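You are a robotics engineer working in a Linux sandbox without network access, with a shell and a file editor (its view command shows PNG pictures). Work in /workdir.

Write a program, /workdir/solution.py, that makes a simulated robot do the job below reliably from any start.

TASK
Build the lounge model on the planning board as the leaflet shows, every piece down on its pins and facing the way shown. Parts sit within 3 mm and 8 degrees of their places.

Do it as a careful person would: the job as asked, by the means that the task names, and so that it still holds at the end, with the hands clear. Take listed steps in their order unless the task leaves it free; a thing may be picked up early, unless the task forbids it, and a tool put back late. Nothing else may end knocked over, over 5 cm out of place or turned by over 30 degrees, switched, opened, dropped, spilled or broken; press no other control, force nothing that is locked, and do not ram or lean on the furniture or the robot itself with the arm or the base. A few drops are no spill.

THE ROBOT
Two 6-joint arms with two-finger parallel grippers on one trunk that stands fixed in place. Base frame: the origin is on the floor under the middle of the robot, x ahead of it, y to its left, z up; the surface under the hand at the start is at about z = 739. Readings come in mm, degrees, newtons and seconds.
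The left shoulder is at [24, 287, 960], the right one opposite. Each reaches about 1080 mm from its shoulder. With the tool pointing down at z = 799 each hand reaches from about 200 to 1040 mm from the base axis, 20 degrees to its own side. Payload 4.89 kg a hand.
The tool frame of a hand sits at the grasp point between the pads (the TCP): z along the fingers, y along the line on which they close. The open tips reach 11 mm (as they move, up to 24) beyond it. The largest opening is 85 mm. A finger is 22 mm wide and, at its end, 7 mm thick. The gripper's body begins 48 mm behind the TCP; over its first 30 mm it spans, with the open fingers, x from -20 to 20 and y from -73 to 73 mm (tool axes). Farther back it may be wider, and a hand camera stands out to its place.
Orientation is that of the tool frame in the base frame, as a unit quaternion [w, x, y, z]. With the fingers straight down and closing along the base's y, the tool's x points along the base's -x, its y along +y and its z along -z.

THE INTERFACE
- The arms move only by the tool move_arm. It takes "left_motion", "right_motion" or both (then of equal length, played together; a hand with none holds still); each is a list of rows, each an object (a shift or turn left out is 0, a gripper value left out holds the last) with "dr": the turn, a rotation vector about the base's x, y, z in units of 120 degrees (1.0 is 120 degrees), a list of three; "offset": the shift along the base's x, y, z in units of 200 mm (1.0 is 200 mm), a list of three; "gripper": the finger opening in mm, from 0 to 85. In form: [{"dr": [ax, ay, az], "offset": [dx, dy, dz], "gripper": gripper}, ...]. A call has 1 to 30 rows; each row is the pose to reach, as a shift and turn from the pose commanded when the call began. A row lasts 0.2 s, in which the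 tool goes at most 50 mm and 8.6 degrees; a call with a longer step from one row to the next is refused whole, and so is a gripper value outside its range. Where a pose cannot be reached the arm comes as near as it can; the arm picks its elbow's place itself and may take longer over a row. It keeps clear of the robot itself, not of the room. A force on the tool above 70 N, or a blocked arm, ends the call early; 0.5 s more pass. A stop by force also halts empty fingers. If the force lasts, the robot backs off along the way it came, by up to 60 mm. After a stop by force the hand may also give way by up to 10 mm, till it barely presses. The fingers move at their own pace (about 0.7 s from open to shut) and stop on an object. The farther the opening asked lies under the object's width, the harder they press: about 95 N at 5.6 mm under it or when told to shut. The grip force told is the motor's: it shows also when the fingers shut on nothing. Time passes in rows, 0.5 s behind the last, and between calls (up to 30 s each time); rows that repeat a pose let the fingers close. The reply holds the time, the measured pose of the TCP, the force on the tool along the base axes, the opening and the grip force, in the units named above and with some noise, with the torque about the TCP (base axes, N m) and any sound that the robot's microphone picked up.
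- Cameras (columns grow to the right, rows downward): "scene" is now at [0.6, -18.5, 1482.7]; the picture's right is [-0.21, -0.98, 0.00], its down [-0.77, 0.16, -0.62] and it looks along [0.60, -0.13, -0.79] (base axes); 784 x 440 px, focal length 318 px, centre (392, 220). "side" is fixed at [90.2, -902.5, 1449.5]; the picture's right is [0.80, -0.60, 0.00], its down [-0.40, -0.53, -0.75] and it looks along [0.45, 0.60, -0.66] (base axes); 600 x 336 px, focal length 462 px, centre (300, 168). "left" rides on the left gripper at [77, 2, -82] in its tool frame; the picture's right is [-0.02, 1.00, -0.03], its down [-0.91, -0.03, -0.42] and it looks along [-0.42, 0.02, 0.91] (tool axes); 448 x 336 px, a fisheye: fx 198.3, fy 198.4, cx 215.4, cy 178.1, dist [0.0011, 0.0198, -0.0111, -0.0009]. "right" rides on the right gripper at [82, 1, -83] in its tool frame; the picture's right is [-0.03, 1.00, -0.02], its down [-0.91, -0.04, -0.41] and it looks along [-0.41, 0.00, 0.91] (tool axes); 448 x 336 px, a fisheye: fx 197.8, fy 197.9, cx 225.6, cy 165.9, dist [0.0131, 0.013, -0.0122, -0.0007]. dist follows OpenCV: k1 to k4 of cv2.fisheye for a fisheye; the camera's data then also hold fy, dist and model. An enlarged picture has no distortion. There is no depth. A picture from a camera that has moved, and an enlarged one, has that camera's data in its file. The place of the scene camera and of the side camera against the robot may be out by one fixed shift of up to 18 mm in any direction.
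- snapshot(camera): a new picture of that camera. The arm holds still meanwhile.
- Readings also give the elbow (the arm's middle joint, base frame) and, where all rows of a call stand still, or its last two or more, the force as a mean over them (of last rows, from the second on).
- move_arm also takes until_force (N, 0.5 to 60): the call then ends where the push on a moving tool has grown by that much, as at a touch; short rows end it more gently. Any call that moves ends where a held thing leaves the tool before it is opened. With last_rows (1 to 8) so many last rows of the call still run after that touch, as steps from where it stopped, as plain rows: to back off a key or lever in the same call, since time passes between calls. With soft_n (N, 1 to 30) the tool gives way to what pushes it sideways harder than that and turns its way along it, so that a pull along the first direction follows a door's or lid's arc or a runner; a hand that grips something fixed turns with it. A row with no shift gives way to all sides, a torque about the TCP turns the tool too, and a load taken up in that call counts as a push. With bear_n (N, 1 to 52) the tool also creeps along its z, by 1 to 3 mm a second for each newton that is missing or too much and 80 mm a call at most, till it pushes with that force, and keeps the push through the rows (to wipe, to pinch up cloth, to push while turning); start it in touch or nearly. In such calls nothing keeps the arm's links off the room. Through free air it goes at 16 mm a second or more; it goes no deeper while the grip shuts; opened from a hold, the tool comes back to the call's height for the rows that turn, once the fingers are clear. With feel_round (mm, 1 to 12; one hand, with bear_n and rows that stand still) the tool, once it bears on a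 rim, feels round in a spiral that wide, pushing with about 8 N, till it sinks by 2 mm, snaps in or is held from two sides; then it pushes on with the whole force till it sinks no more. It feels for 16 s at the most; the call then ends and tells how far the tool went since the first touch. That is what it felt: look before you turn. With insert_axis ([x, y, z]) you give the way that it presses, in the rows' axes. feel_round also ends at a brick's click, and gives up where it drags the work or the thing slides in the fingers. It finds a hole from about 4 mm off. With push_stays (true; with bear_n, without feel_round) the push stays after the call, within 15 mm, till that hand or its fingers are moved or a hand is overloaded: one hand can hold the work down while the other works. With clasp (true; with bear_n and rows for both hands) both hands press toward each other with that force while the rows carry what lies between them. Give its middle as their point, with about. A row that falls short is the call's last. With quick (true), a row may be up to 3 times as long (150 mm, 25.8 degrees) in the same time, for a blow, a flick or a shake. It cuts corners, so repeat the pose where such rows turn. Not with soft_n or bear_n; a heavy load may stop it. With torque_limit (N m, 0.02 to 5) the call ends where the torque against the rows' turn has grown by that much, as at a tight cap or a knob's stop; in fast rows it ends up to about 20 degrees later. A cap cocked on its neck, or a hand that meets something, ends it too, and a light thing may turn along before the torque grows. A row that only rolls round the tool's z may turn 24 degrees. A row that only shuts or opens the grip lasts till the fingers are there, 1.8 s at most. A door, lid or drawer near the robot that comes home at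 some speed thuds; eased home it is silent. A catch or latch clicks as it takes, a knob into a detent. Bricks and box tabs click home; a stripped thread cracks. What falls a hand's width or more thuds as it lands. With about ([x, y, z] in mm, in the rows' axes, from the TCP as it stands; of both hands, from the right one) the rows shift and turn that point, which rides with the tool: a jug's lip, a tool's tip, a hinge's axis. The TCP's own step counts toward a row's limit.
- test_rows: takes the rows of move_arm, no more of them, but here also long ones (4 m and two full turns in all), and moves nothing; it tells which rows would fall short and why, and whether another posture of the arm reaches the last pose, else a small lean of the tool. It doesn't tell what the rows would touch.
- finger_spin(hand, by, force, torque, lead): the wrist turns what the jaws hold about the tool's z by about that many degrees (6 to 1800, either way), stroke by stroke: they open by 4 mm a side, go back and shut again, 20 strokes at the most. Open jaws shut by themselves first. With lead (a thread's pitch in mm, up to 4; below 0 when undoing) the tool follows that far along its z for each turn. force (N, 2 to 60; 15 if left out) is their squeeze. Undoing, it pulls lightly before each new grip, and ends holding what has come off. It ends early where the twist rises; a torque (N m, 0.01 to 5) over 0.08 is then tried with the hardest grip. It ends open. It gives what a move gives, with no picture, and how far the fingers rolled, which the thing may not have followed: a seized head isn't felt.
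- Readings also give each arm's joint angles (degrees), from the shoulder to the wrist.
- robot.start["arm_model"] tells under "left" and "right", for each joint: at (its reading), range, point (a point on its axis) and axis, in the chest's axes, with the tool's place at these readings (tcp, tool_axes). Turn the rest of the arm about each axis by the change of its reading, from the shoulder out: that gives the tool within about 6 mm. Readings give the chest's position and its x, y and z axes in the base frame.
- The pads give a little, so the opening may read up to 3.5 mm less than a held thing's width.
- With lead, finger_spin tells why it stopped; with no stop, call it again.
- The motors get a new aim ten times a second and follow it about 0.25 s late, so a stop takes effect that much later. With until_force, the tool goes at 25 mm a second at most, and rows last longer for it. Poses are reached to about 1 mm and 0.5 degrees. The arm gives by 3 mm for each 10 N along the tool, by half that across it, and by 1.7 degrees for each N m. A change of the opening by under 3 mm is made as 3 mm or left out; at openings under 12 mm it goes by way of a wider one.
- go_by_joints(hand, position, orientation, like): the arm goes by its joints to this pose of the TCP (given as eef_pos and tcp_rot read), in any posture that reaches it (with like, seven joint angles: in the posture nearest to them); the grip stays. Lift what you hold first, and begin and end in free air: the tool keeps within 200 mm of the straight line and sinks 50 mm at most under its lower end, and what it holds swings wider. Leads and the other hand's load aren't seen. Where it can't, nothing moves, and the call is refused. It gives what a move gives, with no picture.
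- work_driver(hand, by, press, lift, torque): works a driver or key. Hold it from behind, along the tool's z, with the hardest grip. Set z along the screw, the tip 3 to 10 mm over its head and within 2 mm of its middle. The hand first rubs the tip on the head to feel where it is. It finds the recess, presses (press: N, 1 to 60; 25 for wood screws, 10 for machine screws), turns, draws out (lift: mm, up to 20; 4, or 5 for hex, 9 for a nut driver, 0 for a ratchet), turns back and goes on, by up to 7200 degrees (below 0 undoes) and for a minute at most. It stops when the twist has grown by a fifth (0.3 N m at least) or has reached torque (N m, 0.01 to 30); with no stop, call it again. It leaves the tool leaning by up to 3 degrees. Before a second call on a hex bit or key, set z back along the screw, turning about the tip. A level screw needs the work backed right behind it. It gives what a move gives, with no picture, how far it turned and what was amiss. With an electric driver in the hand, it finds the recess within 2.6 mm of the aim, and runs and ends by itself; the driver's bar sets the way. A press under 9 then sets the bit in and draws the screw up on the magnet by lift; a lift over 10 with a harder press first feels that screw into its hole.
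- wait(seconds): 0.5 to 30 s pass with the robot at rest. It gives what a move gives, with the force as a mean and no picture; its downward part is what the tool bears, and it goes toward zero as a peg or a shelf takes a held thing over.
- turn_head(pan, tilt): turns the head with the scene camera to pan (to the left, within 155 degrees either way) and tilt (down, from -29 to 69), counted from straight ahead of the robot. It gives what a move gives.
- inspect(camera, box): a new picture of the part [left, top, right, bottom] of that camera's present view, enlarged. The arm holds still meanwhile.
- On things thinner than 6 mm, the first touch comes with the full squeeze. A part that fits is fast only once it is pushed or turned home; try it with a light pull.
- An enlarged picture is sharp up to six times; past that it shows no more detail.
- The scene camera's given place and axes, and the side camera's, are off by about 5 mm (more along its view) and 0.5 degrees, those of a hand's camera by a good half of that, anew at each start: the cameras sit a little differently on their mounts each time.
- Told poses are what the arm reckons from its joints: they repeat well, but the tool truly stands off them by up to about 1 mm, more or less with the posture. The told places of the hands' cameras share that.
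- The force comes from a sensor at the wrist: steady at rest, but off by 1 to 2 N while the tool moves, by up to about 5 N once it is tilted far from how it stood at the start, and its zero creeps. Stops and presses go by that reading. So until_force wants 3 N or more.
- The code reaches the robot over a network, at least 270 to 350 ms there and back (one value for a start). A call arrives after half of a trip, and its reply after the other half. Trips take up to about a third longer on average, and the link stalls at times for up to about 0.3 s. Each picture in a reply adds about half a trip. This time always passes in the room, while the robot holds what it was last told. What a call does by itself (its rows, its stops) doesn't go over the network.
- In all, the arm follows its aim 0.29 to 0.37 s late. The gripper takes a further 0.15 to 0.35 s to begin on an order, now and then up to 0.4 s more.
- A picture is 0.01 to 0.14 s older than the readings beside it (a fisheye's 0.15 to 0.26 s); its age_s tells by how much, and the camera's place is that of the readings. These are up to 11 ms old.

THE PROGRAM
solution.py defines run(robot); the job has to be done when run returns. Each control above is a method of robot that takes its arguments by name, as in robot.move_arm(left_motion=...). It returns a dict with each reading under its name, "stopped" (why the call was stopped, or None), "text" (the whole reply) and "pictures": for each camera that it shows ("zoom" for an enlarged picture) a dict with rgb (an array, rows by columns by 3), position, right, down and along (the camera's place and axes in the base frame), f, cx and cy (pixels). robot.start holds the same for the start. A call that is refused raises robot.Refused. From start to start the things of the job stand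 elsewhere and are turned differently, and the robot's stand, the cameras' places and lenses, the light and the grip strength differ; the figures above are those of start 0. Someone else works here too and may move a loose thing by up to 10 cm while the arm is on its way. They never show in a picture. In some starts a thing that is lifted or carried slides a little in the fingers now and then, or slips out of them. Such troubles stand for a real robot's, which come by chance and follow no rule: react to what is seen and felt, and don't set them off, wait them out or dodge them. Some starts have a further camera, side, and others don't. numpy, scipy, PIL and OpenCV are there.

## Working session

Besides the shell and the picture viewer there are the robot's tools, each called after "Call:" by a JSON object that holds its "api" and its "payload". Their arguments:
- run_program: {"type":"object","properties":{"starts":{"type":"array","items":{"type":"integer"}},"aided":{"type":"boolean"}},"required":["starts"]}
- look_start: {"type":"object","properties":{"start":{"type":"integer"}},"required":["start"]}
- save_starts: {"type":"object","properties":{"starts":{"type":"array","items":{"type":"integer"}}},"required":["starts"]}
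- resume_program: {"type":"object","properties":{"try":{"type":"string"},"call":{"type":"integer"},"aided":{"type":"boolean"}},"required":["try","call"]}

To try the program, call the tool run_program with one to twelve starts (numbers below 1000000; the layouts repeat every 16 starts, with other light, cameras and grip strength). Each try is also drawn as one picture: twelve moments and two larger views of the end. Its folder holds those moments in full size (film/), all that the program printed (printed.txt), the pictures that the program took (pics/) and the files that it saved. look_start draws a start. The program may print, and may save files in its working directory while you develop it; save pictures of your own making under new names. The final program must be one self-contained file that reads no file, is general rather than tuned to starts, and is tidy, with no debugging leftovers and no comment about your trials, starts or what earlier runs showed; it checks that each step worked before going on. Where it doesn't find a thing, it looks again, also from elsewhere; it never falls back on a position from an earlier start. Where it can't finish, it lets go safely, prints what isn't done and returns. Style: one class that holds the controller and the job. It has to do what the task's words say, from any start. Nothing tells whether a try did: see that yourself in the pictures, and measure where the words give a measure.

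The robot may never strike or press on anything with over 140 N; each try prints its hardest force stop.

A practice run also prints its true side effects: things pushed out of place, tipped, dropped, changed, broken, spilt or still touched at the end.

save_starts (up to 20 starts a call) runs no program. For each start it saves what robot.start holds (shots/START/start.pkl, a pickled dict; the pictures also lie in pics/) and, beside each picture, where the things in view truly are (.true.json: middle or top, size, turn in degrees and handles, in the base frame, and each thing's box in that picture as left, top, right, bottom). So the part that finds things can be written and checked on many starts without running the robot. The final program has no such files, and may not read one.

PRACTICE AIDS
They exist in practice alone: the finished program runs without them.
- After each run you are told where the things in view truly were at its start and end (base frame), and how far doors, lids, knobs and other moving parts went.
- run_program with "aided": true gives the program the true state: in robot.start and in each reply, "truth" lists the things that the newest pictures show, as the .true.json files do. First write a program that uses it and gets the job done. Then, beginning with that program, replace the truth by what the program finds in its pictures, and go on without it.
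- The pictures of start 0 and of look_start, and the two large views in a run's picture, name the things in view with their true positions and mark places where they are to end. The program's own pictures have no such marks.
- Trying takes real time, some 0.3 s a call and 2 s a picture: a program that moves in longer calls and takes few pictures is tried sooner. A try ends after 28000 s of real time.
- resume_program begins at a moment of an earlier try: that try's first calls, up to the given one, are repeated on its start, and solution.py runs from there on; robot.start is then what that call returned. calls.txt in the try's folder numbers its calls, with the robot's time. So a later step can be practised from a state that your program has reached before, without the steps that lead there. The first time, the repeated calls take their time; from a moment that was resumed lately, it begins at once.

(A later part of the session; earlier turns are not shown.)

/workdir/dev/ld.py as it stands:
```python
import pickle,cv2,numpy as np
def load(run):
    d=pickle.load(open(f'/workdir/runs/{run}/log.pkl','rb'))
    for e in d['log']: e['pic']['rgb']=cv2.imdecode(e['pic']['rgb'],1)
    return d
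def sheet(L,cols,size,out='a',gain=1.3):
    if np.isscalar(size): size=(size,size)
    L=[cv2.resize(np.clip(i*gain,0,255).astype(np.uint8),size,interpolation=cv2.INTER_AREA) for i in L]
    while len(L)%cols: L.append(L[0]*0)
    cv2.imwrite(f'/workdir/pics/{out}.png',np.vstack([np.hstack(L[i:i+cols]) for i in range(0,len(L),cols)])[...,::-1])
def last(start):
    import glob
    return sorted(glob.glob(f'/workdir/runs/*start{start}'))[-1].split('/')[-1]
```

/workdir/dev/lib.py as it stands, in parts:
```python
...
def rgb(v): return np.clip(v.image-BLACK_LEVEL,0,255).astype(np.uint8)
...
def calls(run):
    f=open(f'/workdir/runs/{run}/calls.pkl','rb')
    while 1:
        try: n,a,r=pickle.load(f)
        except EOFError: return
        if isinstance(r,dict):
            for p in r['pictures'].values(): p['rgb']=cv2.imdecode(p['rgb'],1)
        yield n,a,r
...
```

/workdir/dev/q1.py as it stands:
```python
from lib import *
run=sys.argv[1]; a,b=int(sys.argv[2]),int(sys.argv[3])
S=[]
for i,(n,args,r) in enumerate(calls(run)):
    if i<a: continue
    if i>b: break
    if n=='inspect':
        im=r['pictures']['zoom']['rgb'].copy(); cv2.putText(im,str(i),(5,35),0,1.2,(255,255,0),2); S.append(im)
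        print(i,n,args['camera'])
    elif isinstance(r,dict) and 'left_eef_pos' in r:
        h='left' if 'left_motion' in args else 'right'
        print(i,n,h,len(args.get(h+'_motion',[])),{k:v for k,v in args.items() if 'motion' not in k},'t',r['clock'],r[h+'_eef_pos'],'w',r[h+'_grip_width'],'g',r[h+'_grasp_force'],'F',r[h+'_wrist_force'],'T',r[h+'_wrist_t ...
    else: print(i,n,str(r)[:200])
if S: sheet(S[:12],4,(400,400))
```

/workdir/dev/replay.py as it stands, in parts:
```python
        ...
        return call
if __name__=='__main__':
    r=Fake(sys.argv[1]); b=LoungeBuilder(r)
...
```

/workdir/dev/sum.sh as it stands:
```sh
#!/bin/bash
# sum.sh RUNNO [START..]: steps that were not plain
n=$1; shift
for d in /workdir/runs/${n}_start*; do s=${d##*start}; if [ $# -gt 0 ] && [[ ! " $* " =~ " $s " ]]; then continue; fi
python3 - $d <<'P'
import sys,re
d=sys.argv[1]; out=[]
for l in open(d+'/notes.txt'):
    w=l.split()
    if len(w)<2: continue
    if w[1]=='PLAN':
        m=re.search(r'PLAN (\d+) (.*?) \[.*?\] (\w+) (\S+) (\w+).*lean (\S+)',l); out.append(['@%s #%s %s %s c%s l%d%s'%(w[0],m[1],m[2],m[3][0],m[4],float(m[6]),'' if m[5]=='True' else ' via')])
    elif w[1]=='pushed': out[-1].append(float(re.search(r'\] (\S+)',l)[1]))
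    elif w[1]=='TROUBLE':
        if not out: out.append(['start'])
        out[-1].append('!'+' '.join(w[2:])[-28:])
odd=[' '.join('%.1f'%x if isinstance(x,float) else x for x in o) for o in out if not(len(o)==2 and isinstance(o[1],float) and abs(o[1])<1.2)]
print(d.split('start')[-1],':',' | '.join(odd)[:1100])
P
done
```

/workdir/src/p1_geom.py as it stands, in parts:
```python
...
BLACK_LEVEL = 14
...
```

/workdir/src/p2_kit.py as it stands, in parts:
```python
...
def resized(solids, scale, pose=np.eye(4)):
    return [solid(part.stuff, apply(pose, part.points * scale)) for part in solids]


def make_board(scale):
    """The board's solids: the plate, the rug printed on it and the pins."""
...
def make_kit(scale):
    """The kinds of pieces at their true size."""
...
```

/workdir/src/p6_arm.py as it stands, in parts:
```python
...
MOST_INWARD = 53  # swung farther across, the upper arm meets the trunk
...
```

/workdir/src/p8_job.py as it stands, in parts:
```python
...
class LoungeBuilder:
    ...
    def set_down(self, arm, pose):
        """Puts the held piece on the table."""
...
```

```bash
cd /workdir
grep -n -A6 "^[0-9]* look table top" runs/012_start132/notes.txt | grep -v route | head -12; tail -n 8 runs/012_start137/notes.txt; cd dev; python3 - <<'E'
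from lib import *
for i,(n,a,r) in enumerate(calls('012_start132')):
    if n=='move_arm' and r['stopped'] and 'as was asked' not in r['stopped']: print(i,r['stopped'])
E
```

```text
142:236 look table top [-0.61 -1.68] 0.14 0.87 0.00 0.00
143:238 look table top [ 0.2  -0.27] -0.01 0.85 0.00 0.00
144-240 grip 0.00 48.54 16.0 [ 0.37 -1.58  5.41]
147-245 look lamp shade [ 2.   -0.56] 0.00 0.89 0.77 1.58
148-247 look lamp shade [1.76 4.72] 0.00 0.01 1.58 1.59
143 route 1 -3.00
145 DROP table frame [689.38 -74.7  759.08]
145 route 1 -3.00
147 look sideboard [ 3.54 -1.55] 0.13 0.48 0.08 0.12
149 look sideboard [-0.45  0.16] -0.12 0.43 0.12 0.15
150 route 1 -3.00
151 route 1 -3.00
153 look lamp stand [ 2.1  -0.16] 0.00 0.68 0.83 1.46
240 stopped in row 3 (left hand): the force on the tool passed its limit at 129 N (the readings are from after the stop); the commanded pose is now the measured one
```

```bash
cd /workdir/dev; python3 q1.py 012_start132 235 247 | cut -c1-200; python3 q1.py 012_start137 140 155 | grep move | cut -c1-200;  python3 q1.py 012_start132 235 247 >/dev/null; grep -h "PLAN 13" ../runs/011*/notes.txt; grep -h -A8 "PLAN 13" ../runs/01[01]*/notes.txt | grep " grip"; grep -h "^[0-9]* board" ../runs/01[12]*/notes.txt | cut -c1-60
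```

```text
235 move_arm left 12 {} t 543.2 [786.2, 304.1, 837.8] w 56.4 g 0.2 F [0.0, -0.3, 0.5] T [0.05, -0.03, 0.03] 
236 inspect left
237 move_arm left 5 {} t 545.7 [785.9, 301.8, 768.8] w 56.4 g 0.0 F [0.0, 0.2, 0.1] T [-0.03, 0.0, 0.03] 
238 inspect left
239 move_arm left 3 {'until_force': 5} t 547.8 [785.7, 302.7, 758.5] w 56.4 g 0.1 F [0.1, -0.1, 0.3] T [0.05, 0.0, 0.02] 
240 move_arm left 3 {} t 550.4 [787.1, 303.3, 763.5] w 0.0 g 16.0 F [0.9, 1.1, 2.4] T [-0.07, 0.03, -0.01] stopped in row 3 (left hand): the force 
241 move_arm left 3 {} t 552.6 [787.4, 302.8, 763.2] w 56.7 g 0.1 F [0.3, -0.3, 0.4] T [0.04, 0.03, -0.01] 
242 move_arm left 6 {} t 554.8 [786.9, 302.4, 823.1] w 56.7 g 0.0 F [0.1, 0.2, -0.6] T [0.0, -0.01, 0.0] 
243 move_arm left 18 {} t 559.4 [409.9, 459.9, 1220.0] w 56.7 g 0.0 F [0.2, -0.6, 0.3] T [0.11, 0.0, 0.01] 
244 move_arm left 15 {} t 569.9 [551.6, 260.6, 840.4] w 32.7 g 0.4 F [0.4, 0.3, 0.4] T [-0.02, 0.05, 0.03] 
245 inspect left
246 move_arm left 4 {} t 572.3 [552.8, 259.6, 782.6] w 32.7 g 0.2 F [-0.2, -0.3, 0.6] T [0.03, -0.03, 0.0] 
247 inspect left
140 move_arm right 10 {} t 313.4 [655.4, 67.6, 951.5] w 56.9 g 0.1 F [0.1, 0.3, -3.4] T [-0.3, -0.13, -0.03] 
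142 move_arm right 9 {} t 316.8 [728.4, -66.7, 997.7] w 56.9 g 0.0 F [-0.8, 0.7, -0.1] T [-0.1, -0.09, -0.01] 
144 move_arm right 9 {} t 320.1 [790.0, -201.9, 938.3] w 56.9 g 0.1 F [-2.1, 1.4, 4.7] T [-0.43, -0.41, -0.09] 
146 move_arm right 14 {} t 326.9 [404.2, -391.2, 872.3] w 43.2 g 38.4 F [-0.2, 0.4, 0.4] T [-0.05, -0.01, -0.01] 
148 move_arm right 4 {} t 329.3 [407.4, -394.2, 815.4] w 43.2 g 39.3 F [-0.6, 0.0, 0.4] T [0.0, -0.07, -0.02] 
150 move_arm right 6 {} t 332.1 [407.0, -394.1, 875.5] w 43.2 g 38.7 F [-0.1, 0.3, -0.5] T [-0.02, -0.04, -0.02] 
151 move_arm right 12 {} t 335.6 [410.1, -460.4, 1220.4] w 43.2 g 38.5 F [-0.6, 0.0, -0.1] T [0.01, -0.08, -0.02] 
152 move_arm right 14 {} t 350.3 [606.0, -582.3, 867.8] w 42.7 g 36.5 F [-0.9, 0.7, 0.4] T [-0.09, -0.13, -0.01] 
154 move_arm right 3 {} t 352.5 [608.3, -582.8, 848.0] w 42.7 g 37.1 F [-4.2, 1.3, 22.6] T [0.05, 0.02, -0.01] 
155 move_arm right 6 {} t 354.7 [607.5, -582.1, 898.2] w 42.7 g 35.7 F [-0.2, -0.1, -0.4] T [0.02, -0.02, -0.03] 
290 PLAN 13 table top [486.48 513.38] left 3.06 True w 50.17 contact 110 lean 0.00
707 PLAN 13 table top [766.02 317.15] left 3.57 True w 48.56 contact 88 lean 0.00
268 PLAN 13 table top [746.34 459.47] left 3.17 True w 53.65 contact 154 lean 0.00
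269 PLAN 13 table top [639.49 105.85] left 3.09 True w 50.98 contact 110 lean 0.00
270 PLAN 13 table top [519.1  290.52] left 2.52 True w 54.85 contact 132 lean 0.00
282 PLAN 13 table top [585.12 181.25] right 3.00 True w 53.41 contact 154 lean 0.00
269 PLAN 13 table top [485.53 184.97] left 2.98 True w 53.35 contact 154 lean 0.00
270 PLAN 13 table top [810.41 187.83] left 3.96 True w 52.37 contact 110 lean 0.00
494 grip 51.60 51.54 22.8 [-0.36  0.36 -0.63]
329 grip 52.90 52.72 34.9 [ 0.33 -0.46  0.24]
466 grip 55.60 55.61 20.1 [ 0.   -0.21  0.69]
303 grip 50.50 50.43 44.9 [-0.3  -0.05  0.14]
322 grip 50.50 50.43 44.5 [-0.    0.43  0.13]
297 grip 50.40 50.17 71.8 [-0.05  0.7   0.04]
713 grip 48.80 48.56 70.1 [0.2  0.24 0.36]
275 grip 53.60 53.65 62.7 [ 0.04 -0.25  0.7 ]
276 grip 50.80 50.98 75.8 [0.13 0.15 0.65]
277 grip 54.90 54.85 22.5 [0.11 0.3  0.76]
289 grip 53.60 53.41 79.2 [ 0.5  -0.59  0.53]
276 grip 53.10 53.35 42.4 [-0.12  0.03 -0.01]
277 grip 52.40 52.37 25.6 [ 0.07  0.3  -0.39]
75 board [710.11  52.54 749.84] -79.41 730.54 328.02 [0.89 1
75 board [ 510.14 -134.47  753.67] -2.40 735.00 317.49 [0.83
75 board [695.41  39.22 749.82] -164.52 731.13 317.73 [0.89 
75 board [624.93 -59.37 769.14] -93.24 747.51 367.75 [0.87 1
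75 board [600.22 -57.86 764.14] 159.53 743.50 350.81 [0.93 1
75 board [701.97 -95.64 759.46] -93.95 739.09 346.22 [0.9  1
75 board [ 725.65 -140.93  752.81] -86.97 733.20 333.32 [0.9
75 board [764.21 -77.7  764.07] -82.85 742.97 358.61 [0.9  1
75 board [699.82 -59.78 767.19] -78.10 746.65 349.22 [0.89 1
75 board [630.51 -40.26 770.49] -110.15 749.98 348.80 [0.9  
75 board [ 823.49 -123.56  760.11] -104.78 739.97 342.40 [0.
75 board [772.91 -64.07 757.6 ] -90.85 738.93 317.35 [0.9  1
75 board [710.14  52.54 749.75] -79.40 730.45 328.15 [0.89 1
75 board [ 510.31 -134.34  753.1 ] -2.34 734.41 317.73 [0.83
75 board [695.2   39.39 750.71] -164.53 732.04 317.40 [0.89 
75 board [625.04 -59.35 769.01] -93.23 747.38 367.77 [0.87 1
75 board [701.98 -95.6  759.44] -93.95 739.08 346.16 [0.9  1
75 board [772.99 -64.09 757.45] -90.84 738.79 317.09 [0.9  1
```

View /workdir/pics/a.png

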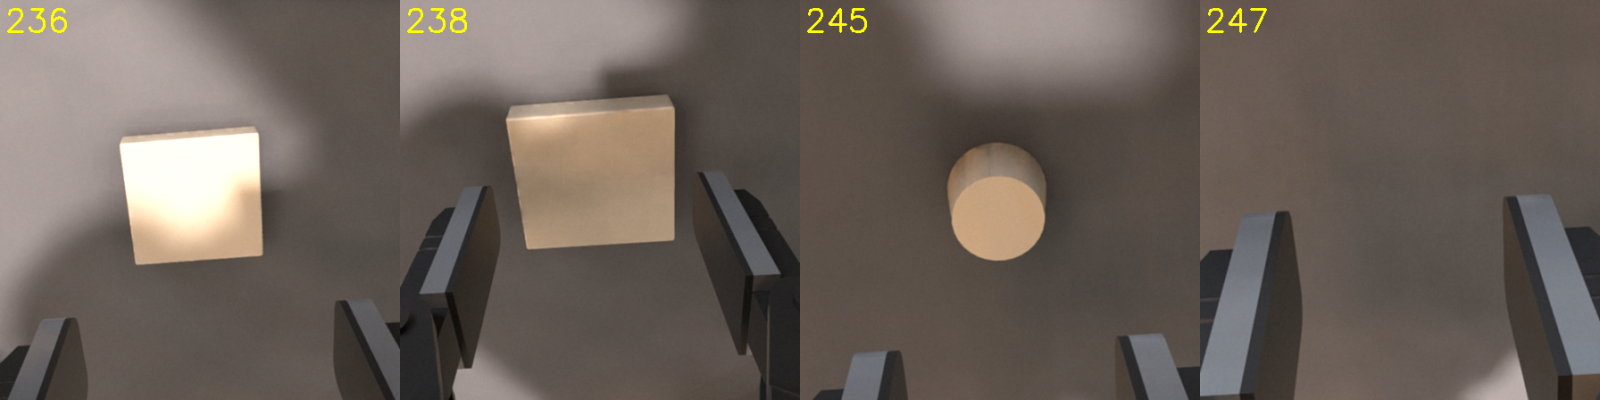

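```bash
cd /workdir/dev; python3 q1.py 012_start137 131 149 | grep move | cut -c1-200
```

```text
131 move_arm right 13 {} t 293.5 [539.8, -415.6, 847.5] w 50.9 g 0.1 F [-0.5, -0.1, 0.1] T [0.02, -0.06, -0.02] 
133 move_arm right 4 {} t 295.9 [542.3, -416.6, 798.2] w 50.9 g 0.0 F [-0.8, 0.0, 0.5] T [0.0, -0.1, 0.0] 
135 move_arm right 8 {'until_force': 5} t 299.1 [542.1, -416.1, 766.8] w 50.9 g 0.0 F [-0.7, 0.2, 0.7] T [-0.02, -0.08, 0.01] 
136 move_arm right 3 {} t 301.3 [542.1, -416.2, 767.1] w 42.7 g 38.8 F [-0.7, 0.0, 1.0] T [0.01, -0.07, 0.0] 
137 move_arm right 6 {} t 303.5 [542.0, -416.0, 826.6] w 42.7 g 38.8 F [-0.4, 0.0, -0.3] T [0.01, -0.06, -0.02] 
138 move_arm right 20 {} t 308.6 [664.5, -133.4, 835.6] w 42.7 g 38.4 F [-0.4, -0.2, -0.3] T [0.06, -0.06, 0.0] 
139 move_arm right 4 {} t 310.4 [689.4, -74.7, 836.7] w 56.9 g 0.0 F [-0.9, -0.1, -0.3] T [0.04, -0.13, 0.0] 
140 move_arm right 10 {} t 313.4 [655.4, 67.6, 951.5] w 56.9 g 0.1 F [0.1, 0.3, -3.4] T [-0.3, -0.13, -0.03] 
142 move_arm right 9 {} t 316.8 [728.4, -66.7, 997.7] w 56.9 g 0.0 F [-0.8, 0.7, -0.1] T [-0.1, -0.09, -0.01] 
144 move_arm right 9 {} t 320.1 [790.0, -201.9, 938.3] w 56.9 g 0.1 F [-2.1, 1.4, 4.7] T [-0.43, -0.41, -0.09] 
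146 move_arm right 14 {} t 326.9 [404.2, -391.2, 872.3] w 43.2 g 38.4 F [-0.2, 0.4, 0.4] T [-0.05, -0.01, -0.01] 
148 move_arm right 4 {} t 329.3 [407.4, -394.2, 815.4] w 43.2 g 39.3 F [-0.6, 0.0, 0.4] T [0.0, -0.07, -0.02] 
```

View /workdir/pics/a.png

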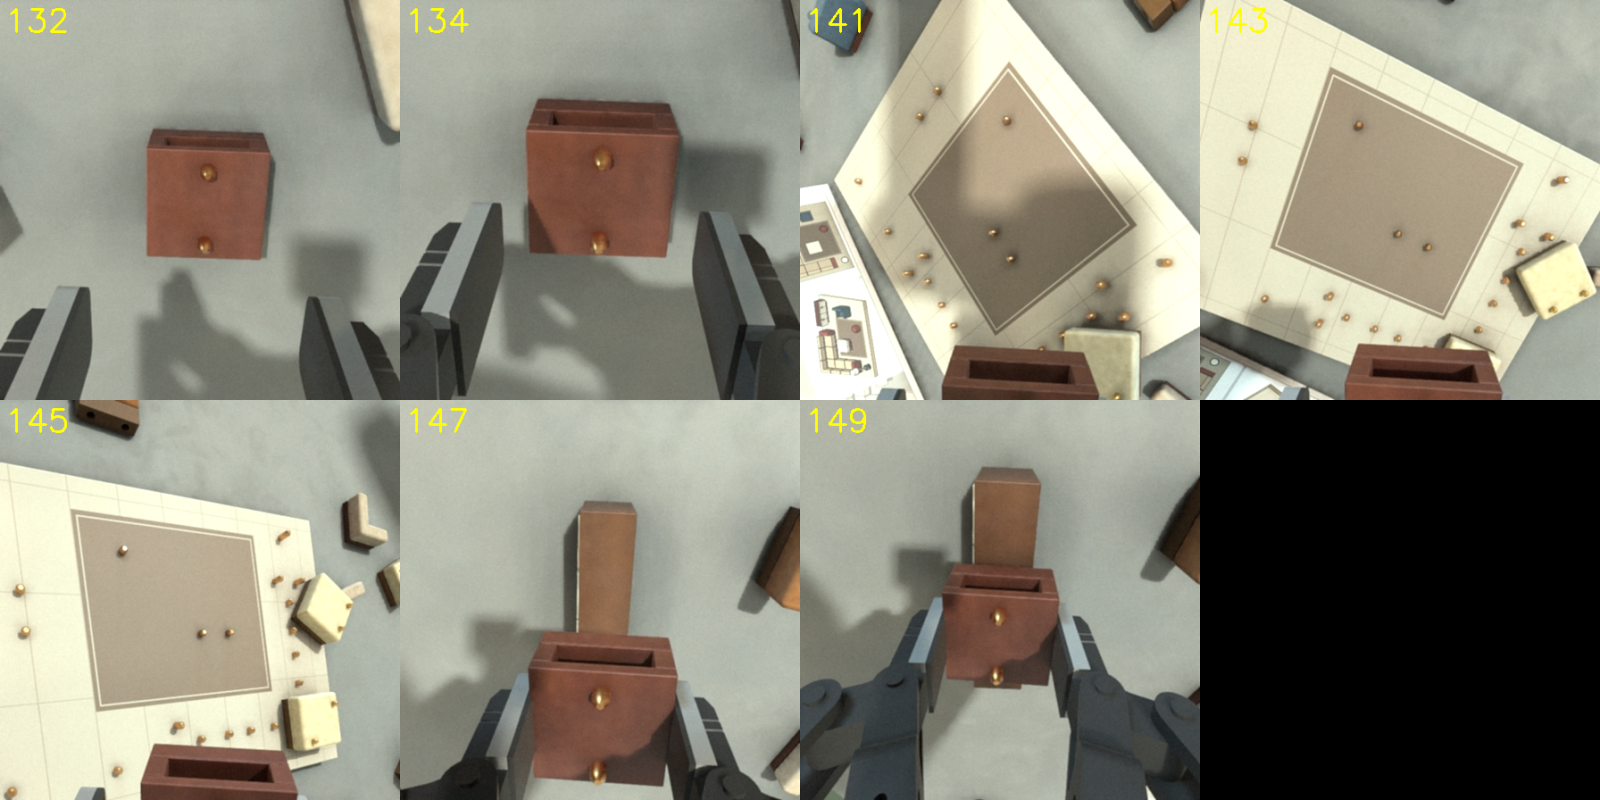

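```bash
cd /workdir
cd dev; cat > dr.py <<'E'
from lib import *
def drops():
    D=[]
    for s in (130,131,132,134,143):
        L=pickle.load(open(f'/workdir/runs/012_start{s}/drops.pkl','rb'))
        kit=make_kit(L[0]['scale']); plate=make_board(L[0]['scale'])
        for d in L:
            d=Record(**d); d.s=s; d.kit=kit; d.kind=kit[d.name]; d.plate=plate
            for v in d.views: v.image=np.float32(v.image)+BLACK_LEVEL
            D.append(d)
    return D
def around_of(d):
    return [(d.plate+[p for n,q in d.built for p in resized(d.kit[n].solids,1,q)],d.board)]+[(d.kit[n].solids,q) for n,q in d.loose if np.linalg.norm(q[:3,3]-d.spot)<260]
if __name__=='__main__':
    S=[]
    for i,d in enumerate(drops()):
        im=rgb(d.views[1]).copy(); cv2.putText(im,f'{i} {d.name}',(5,35),0,1.2,(255,0,0),3); S.append(im)
    sheet(S,8,250,gain=1)
E
python3 dr.py
```

```text
(no output)
```

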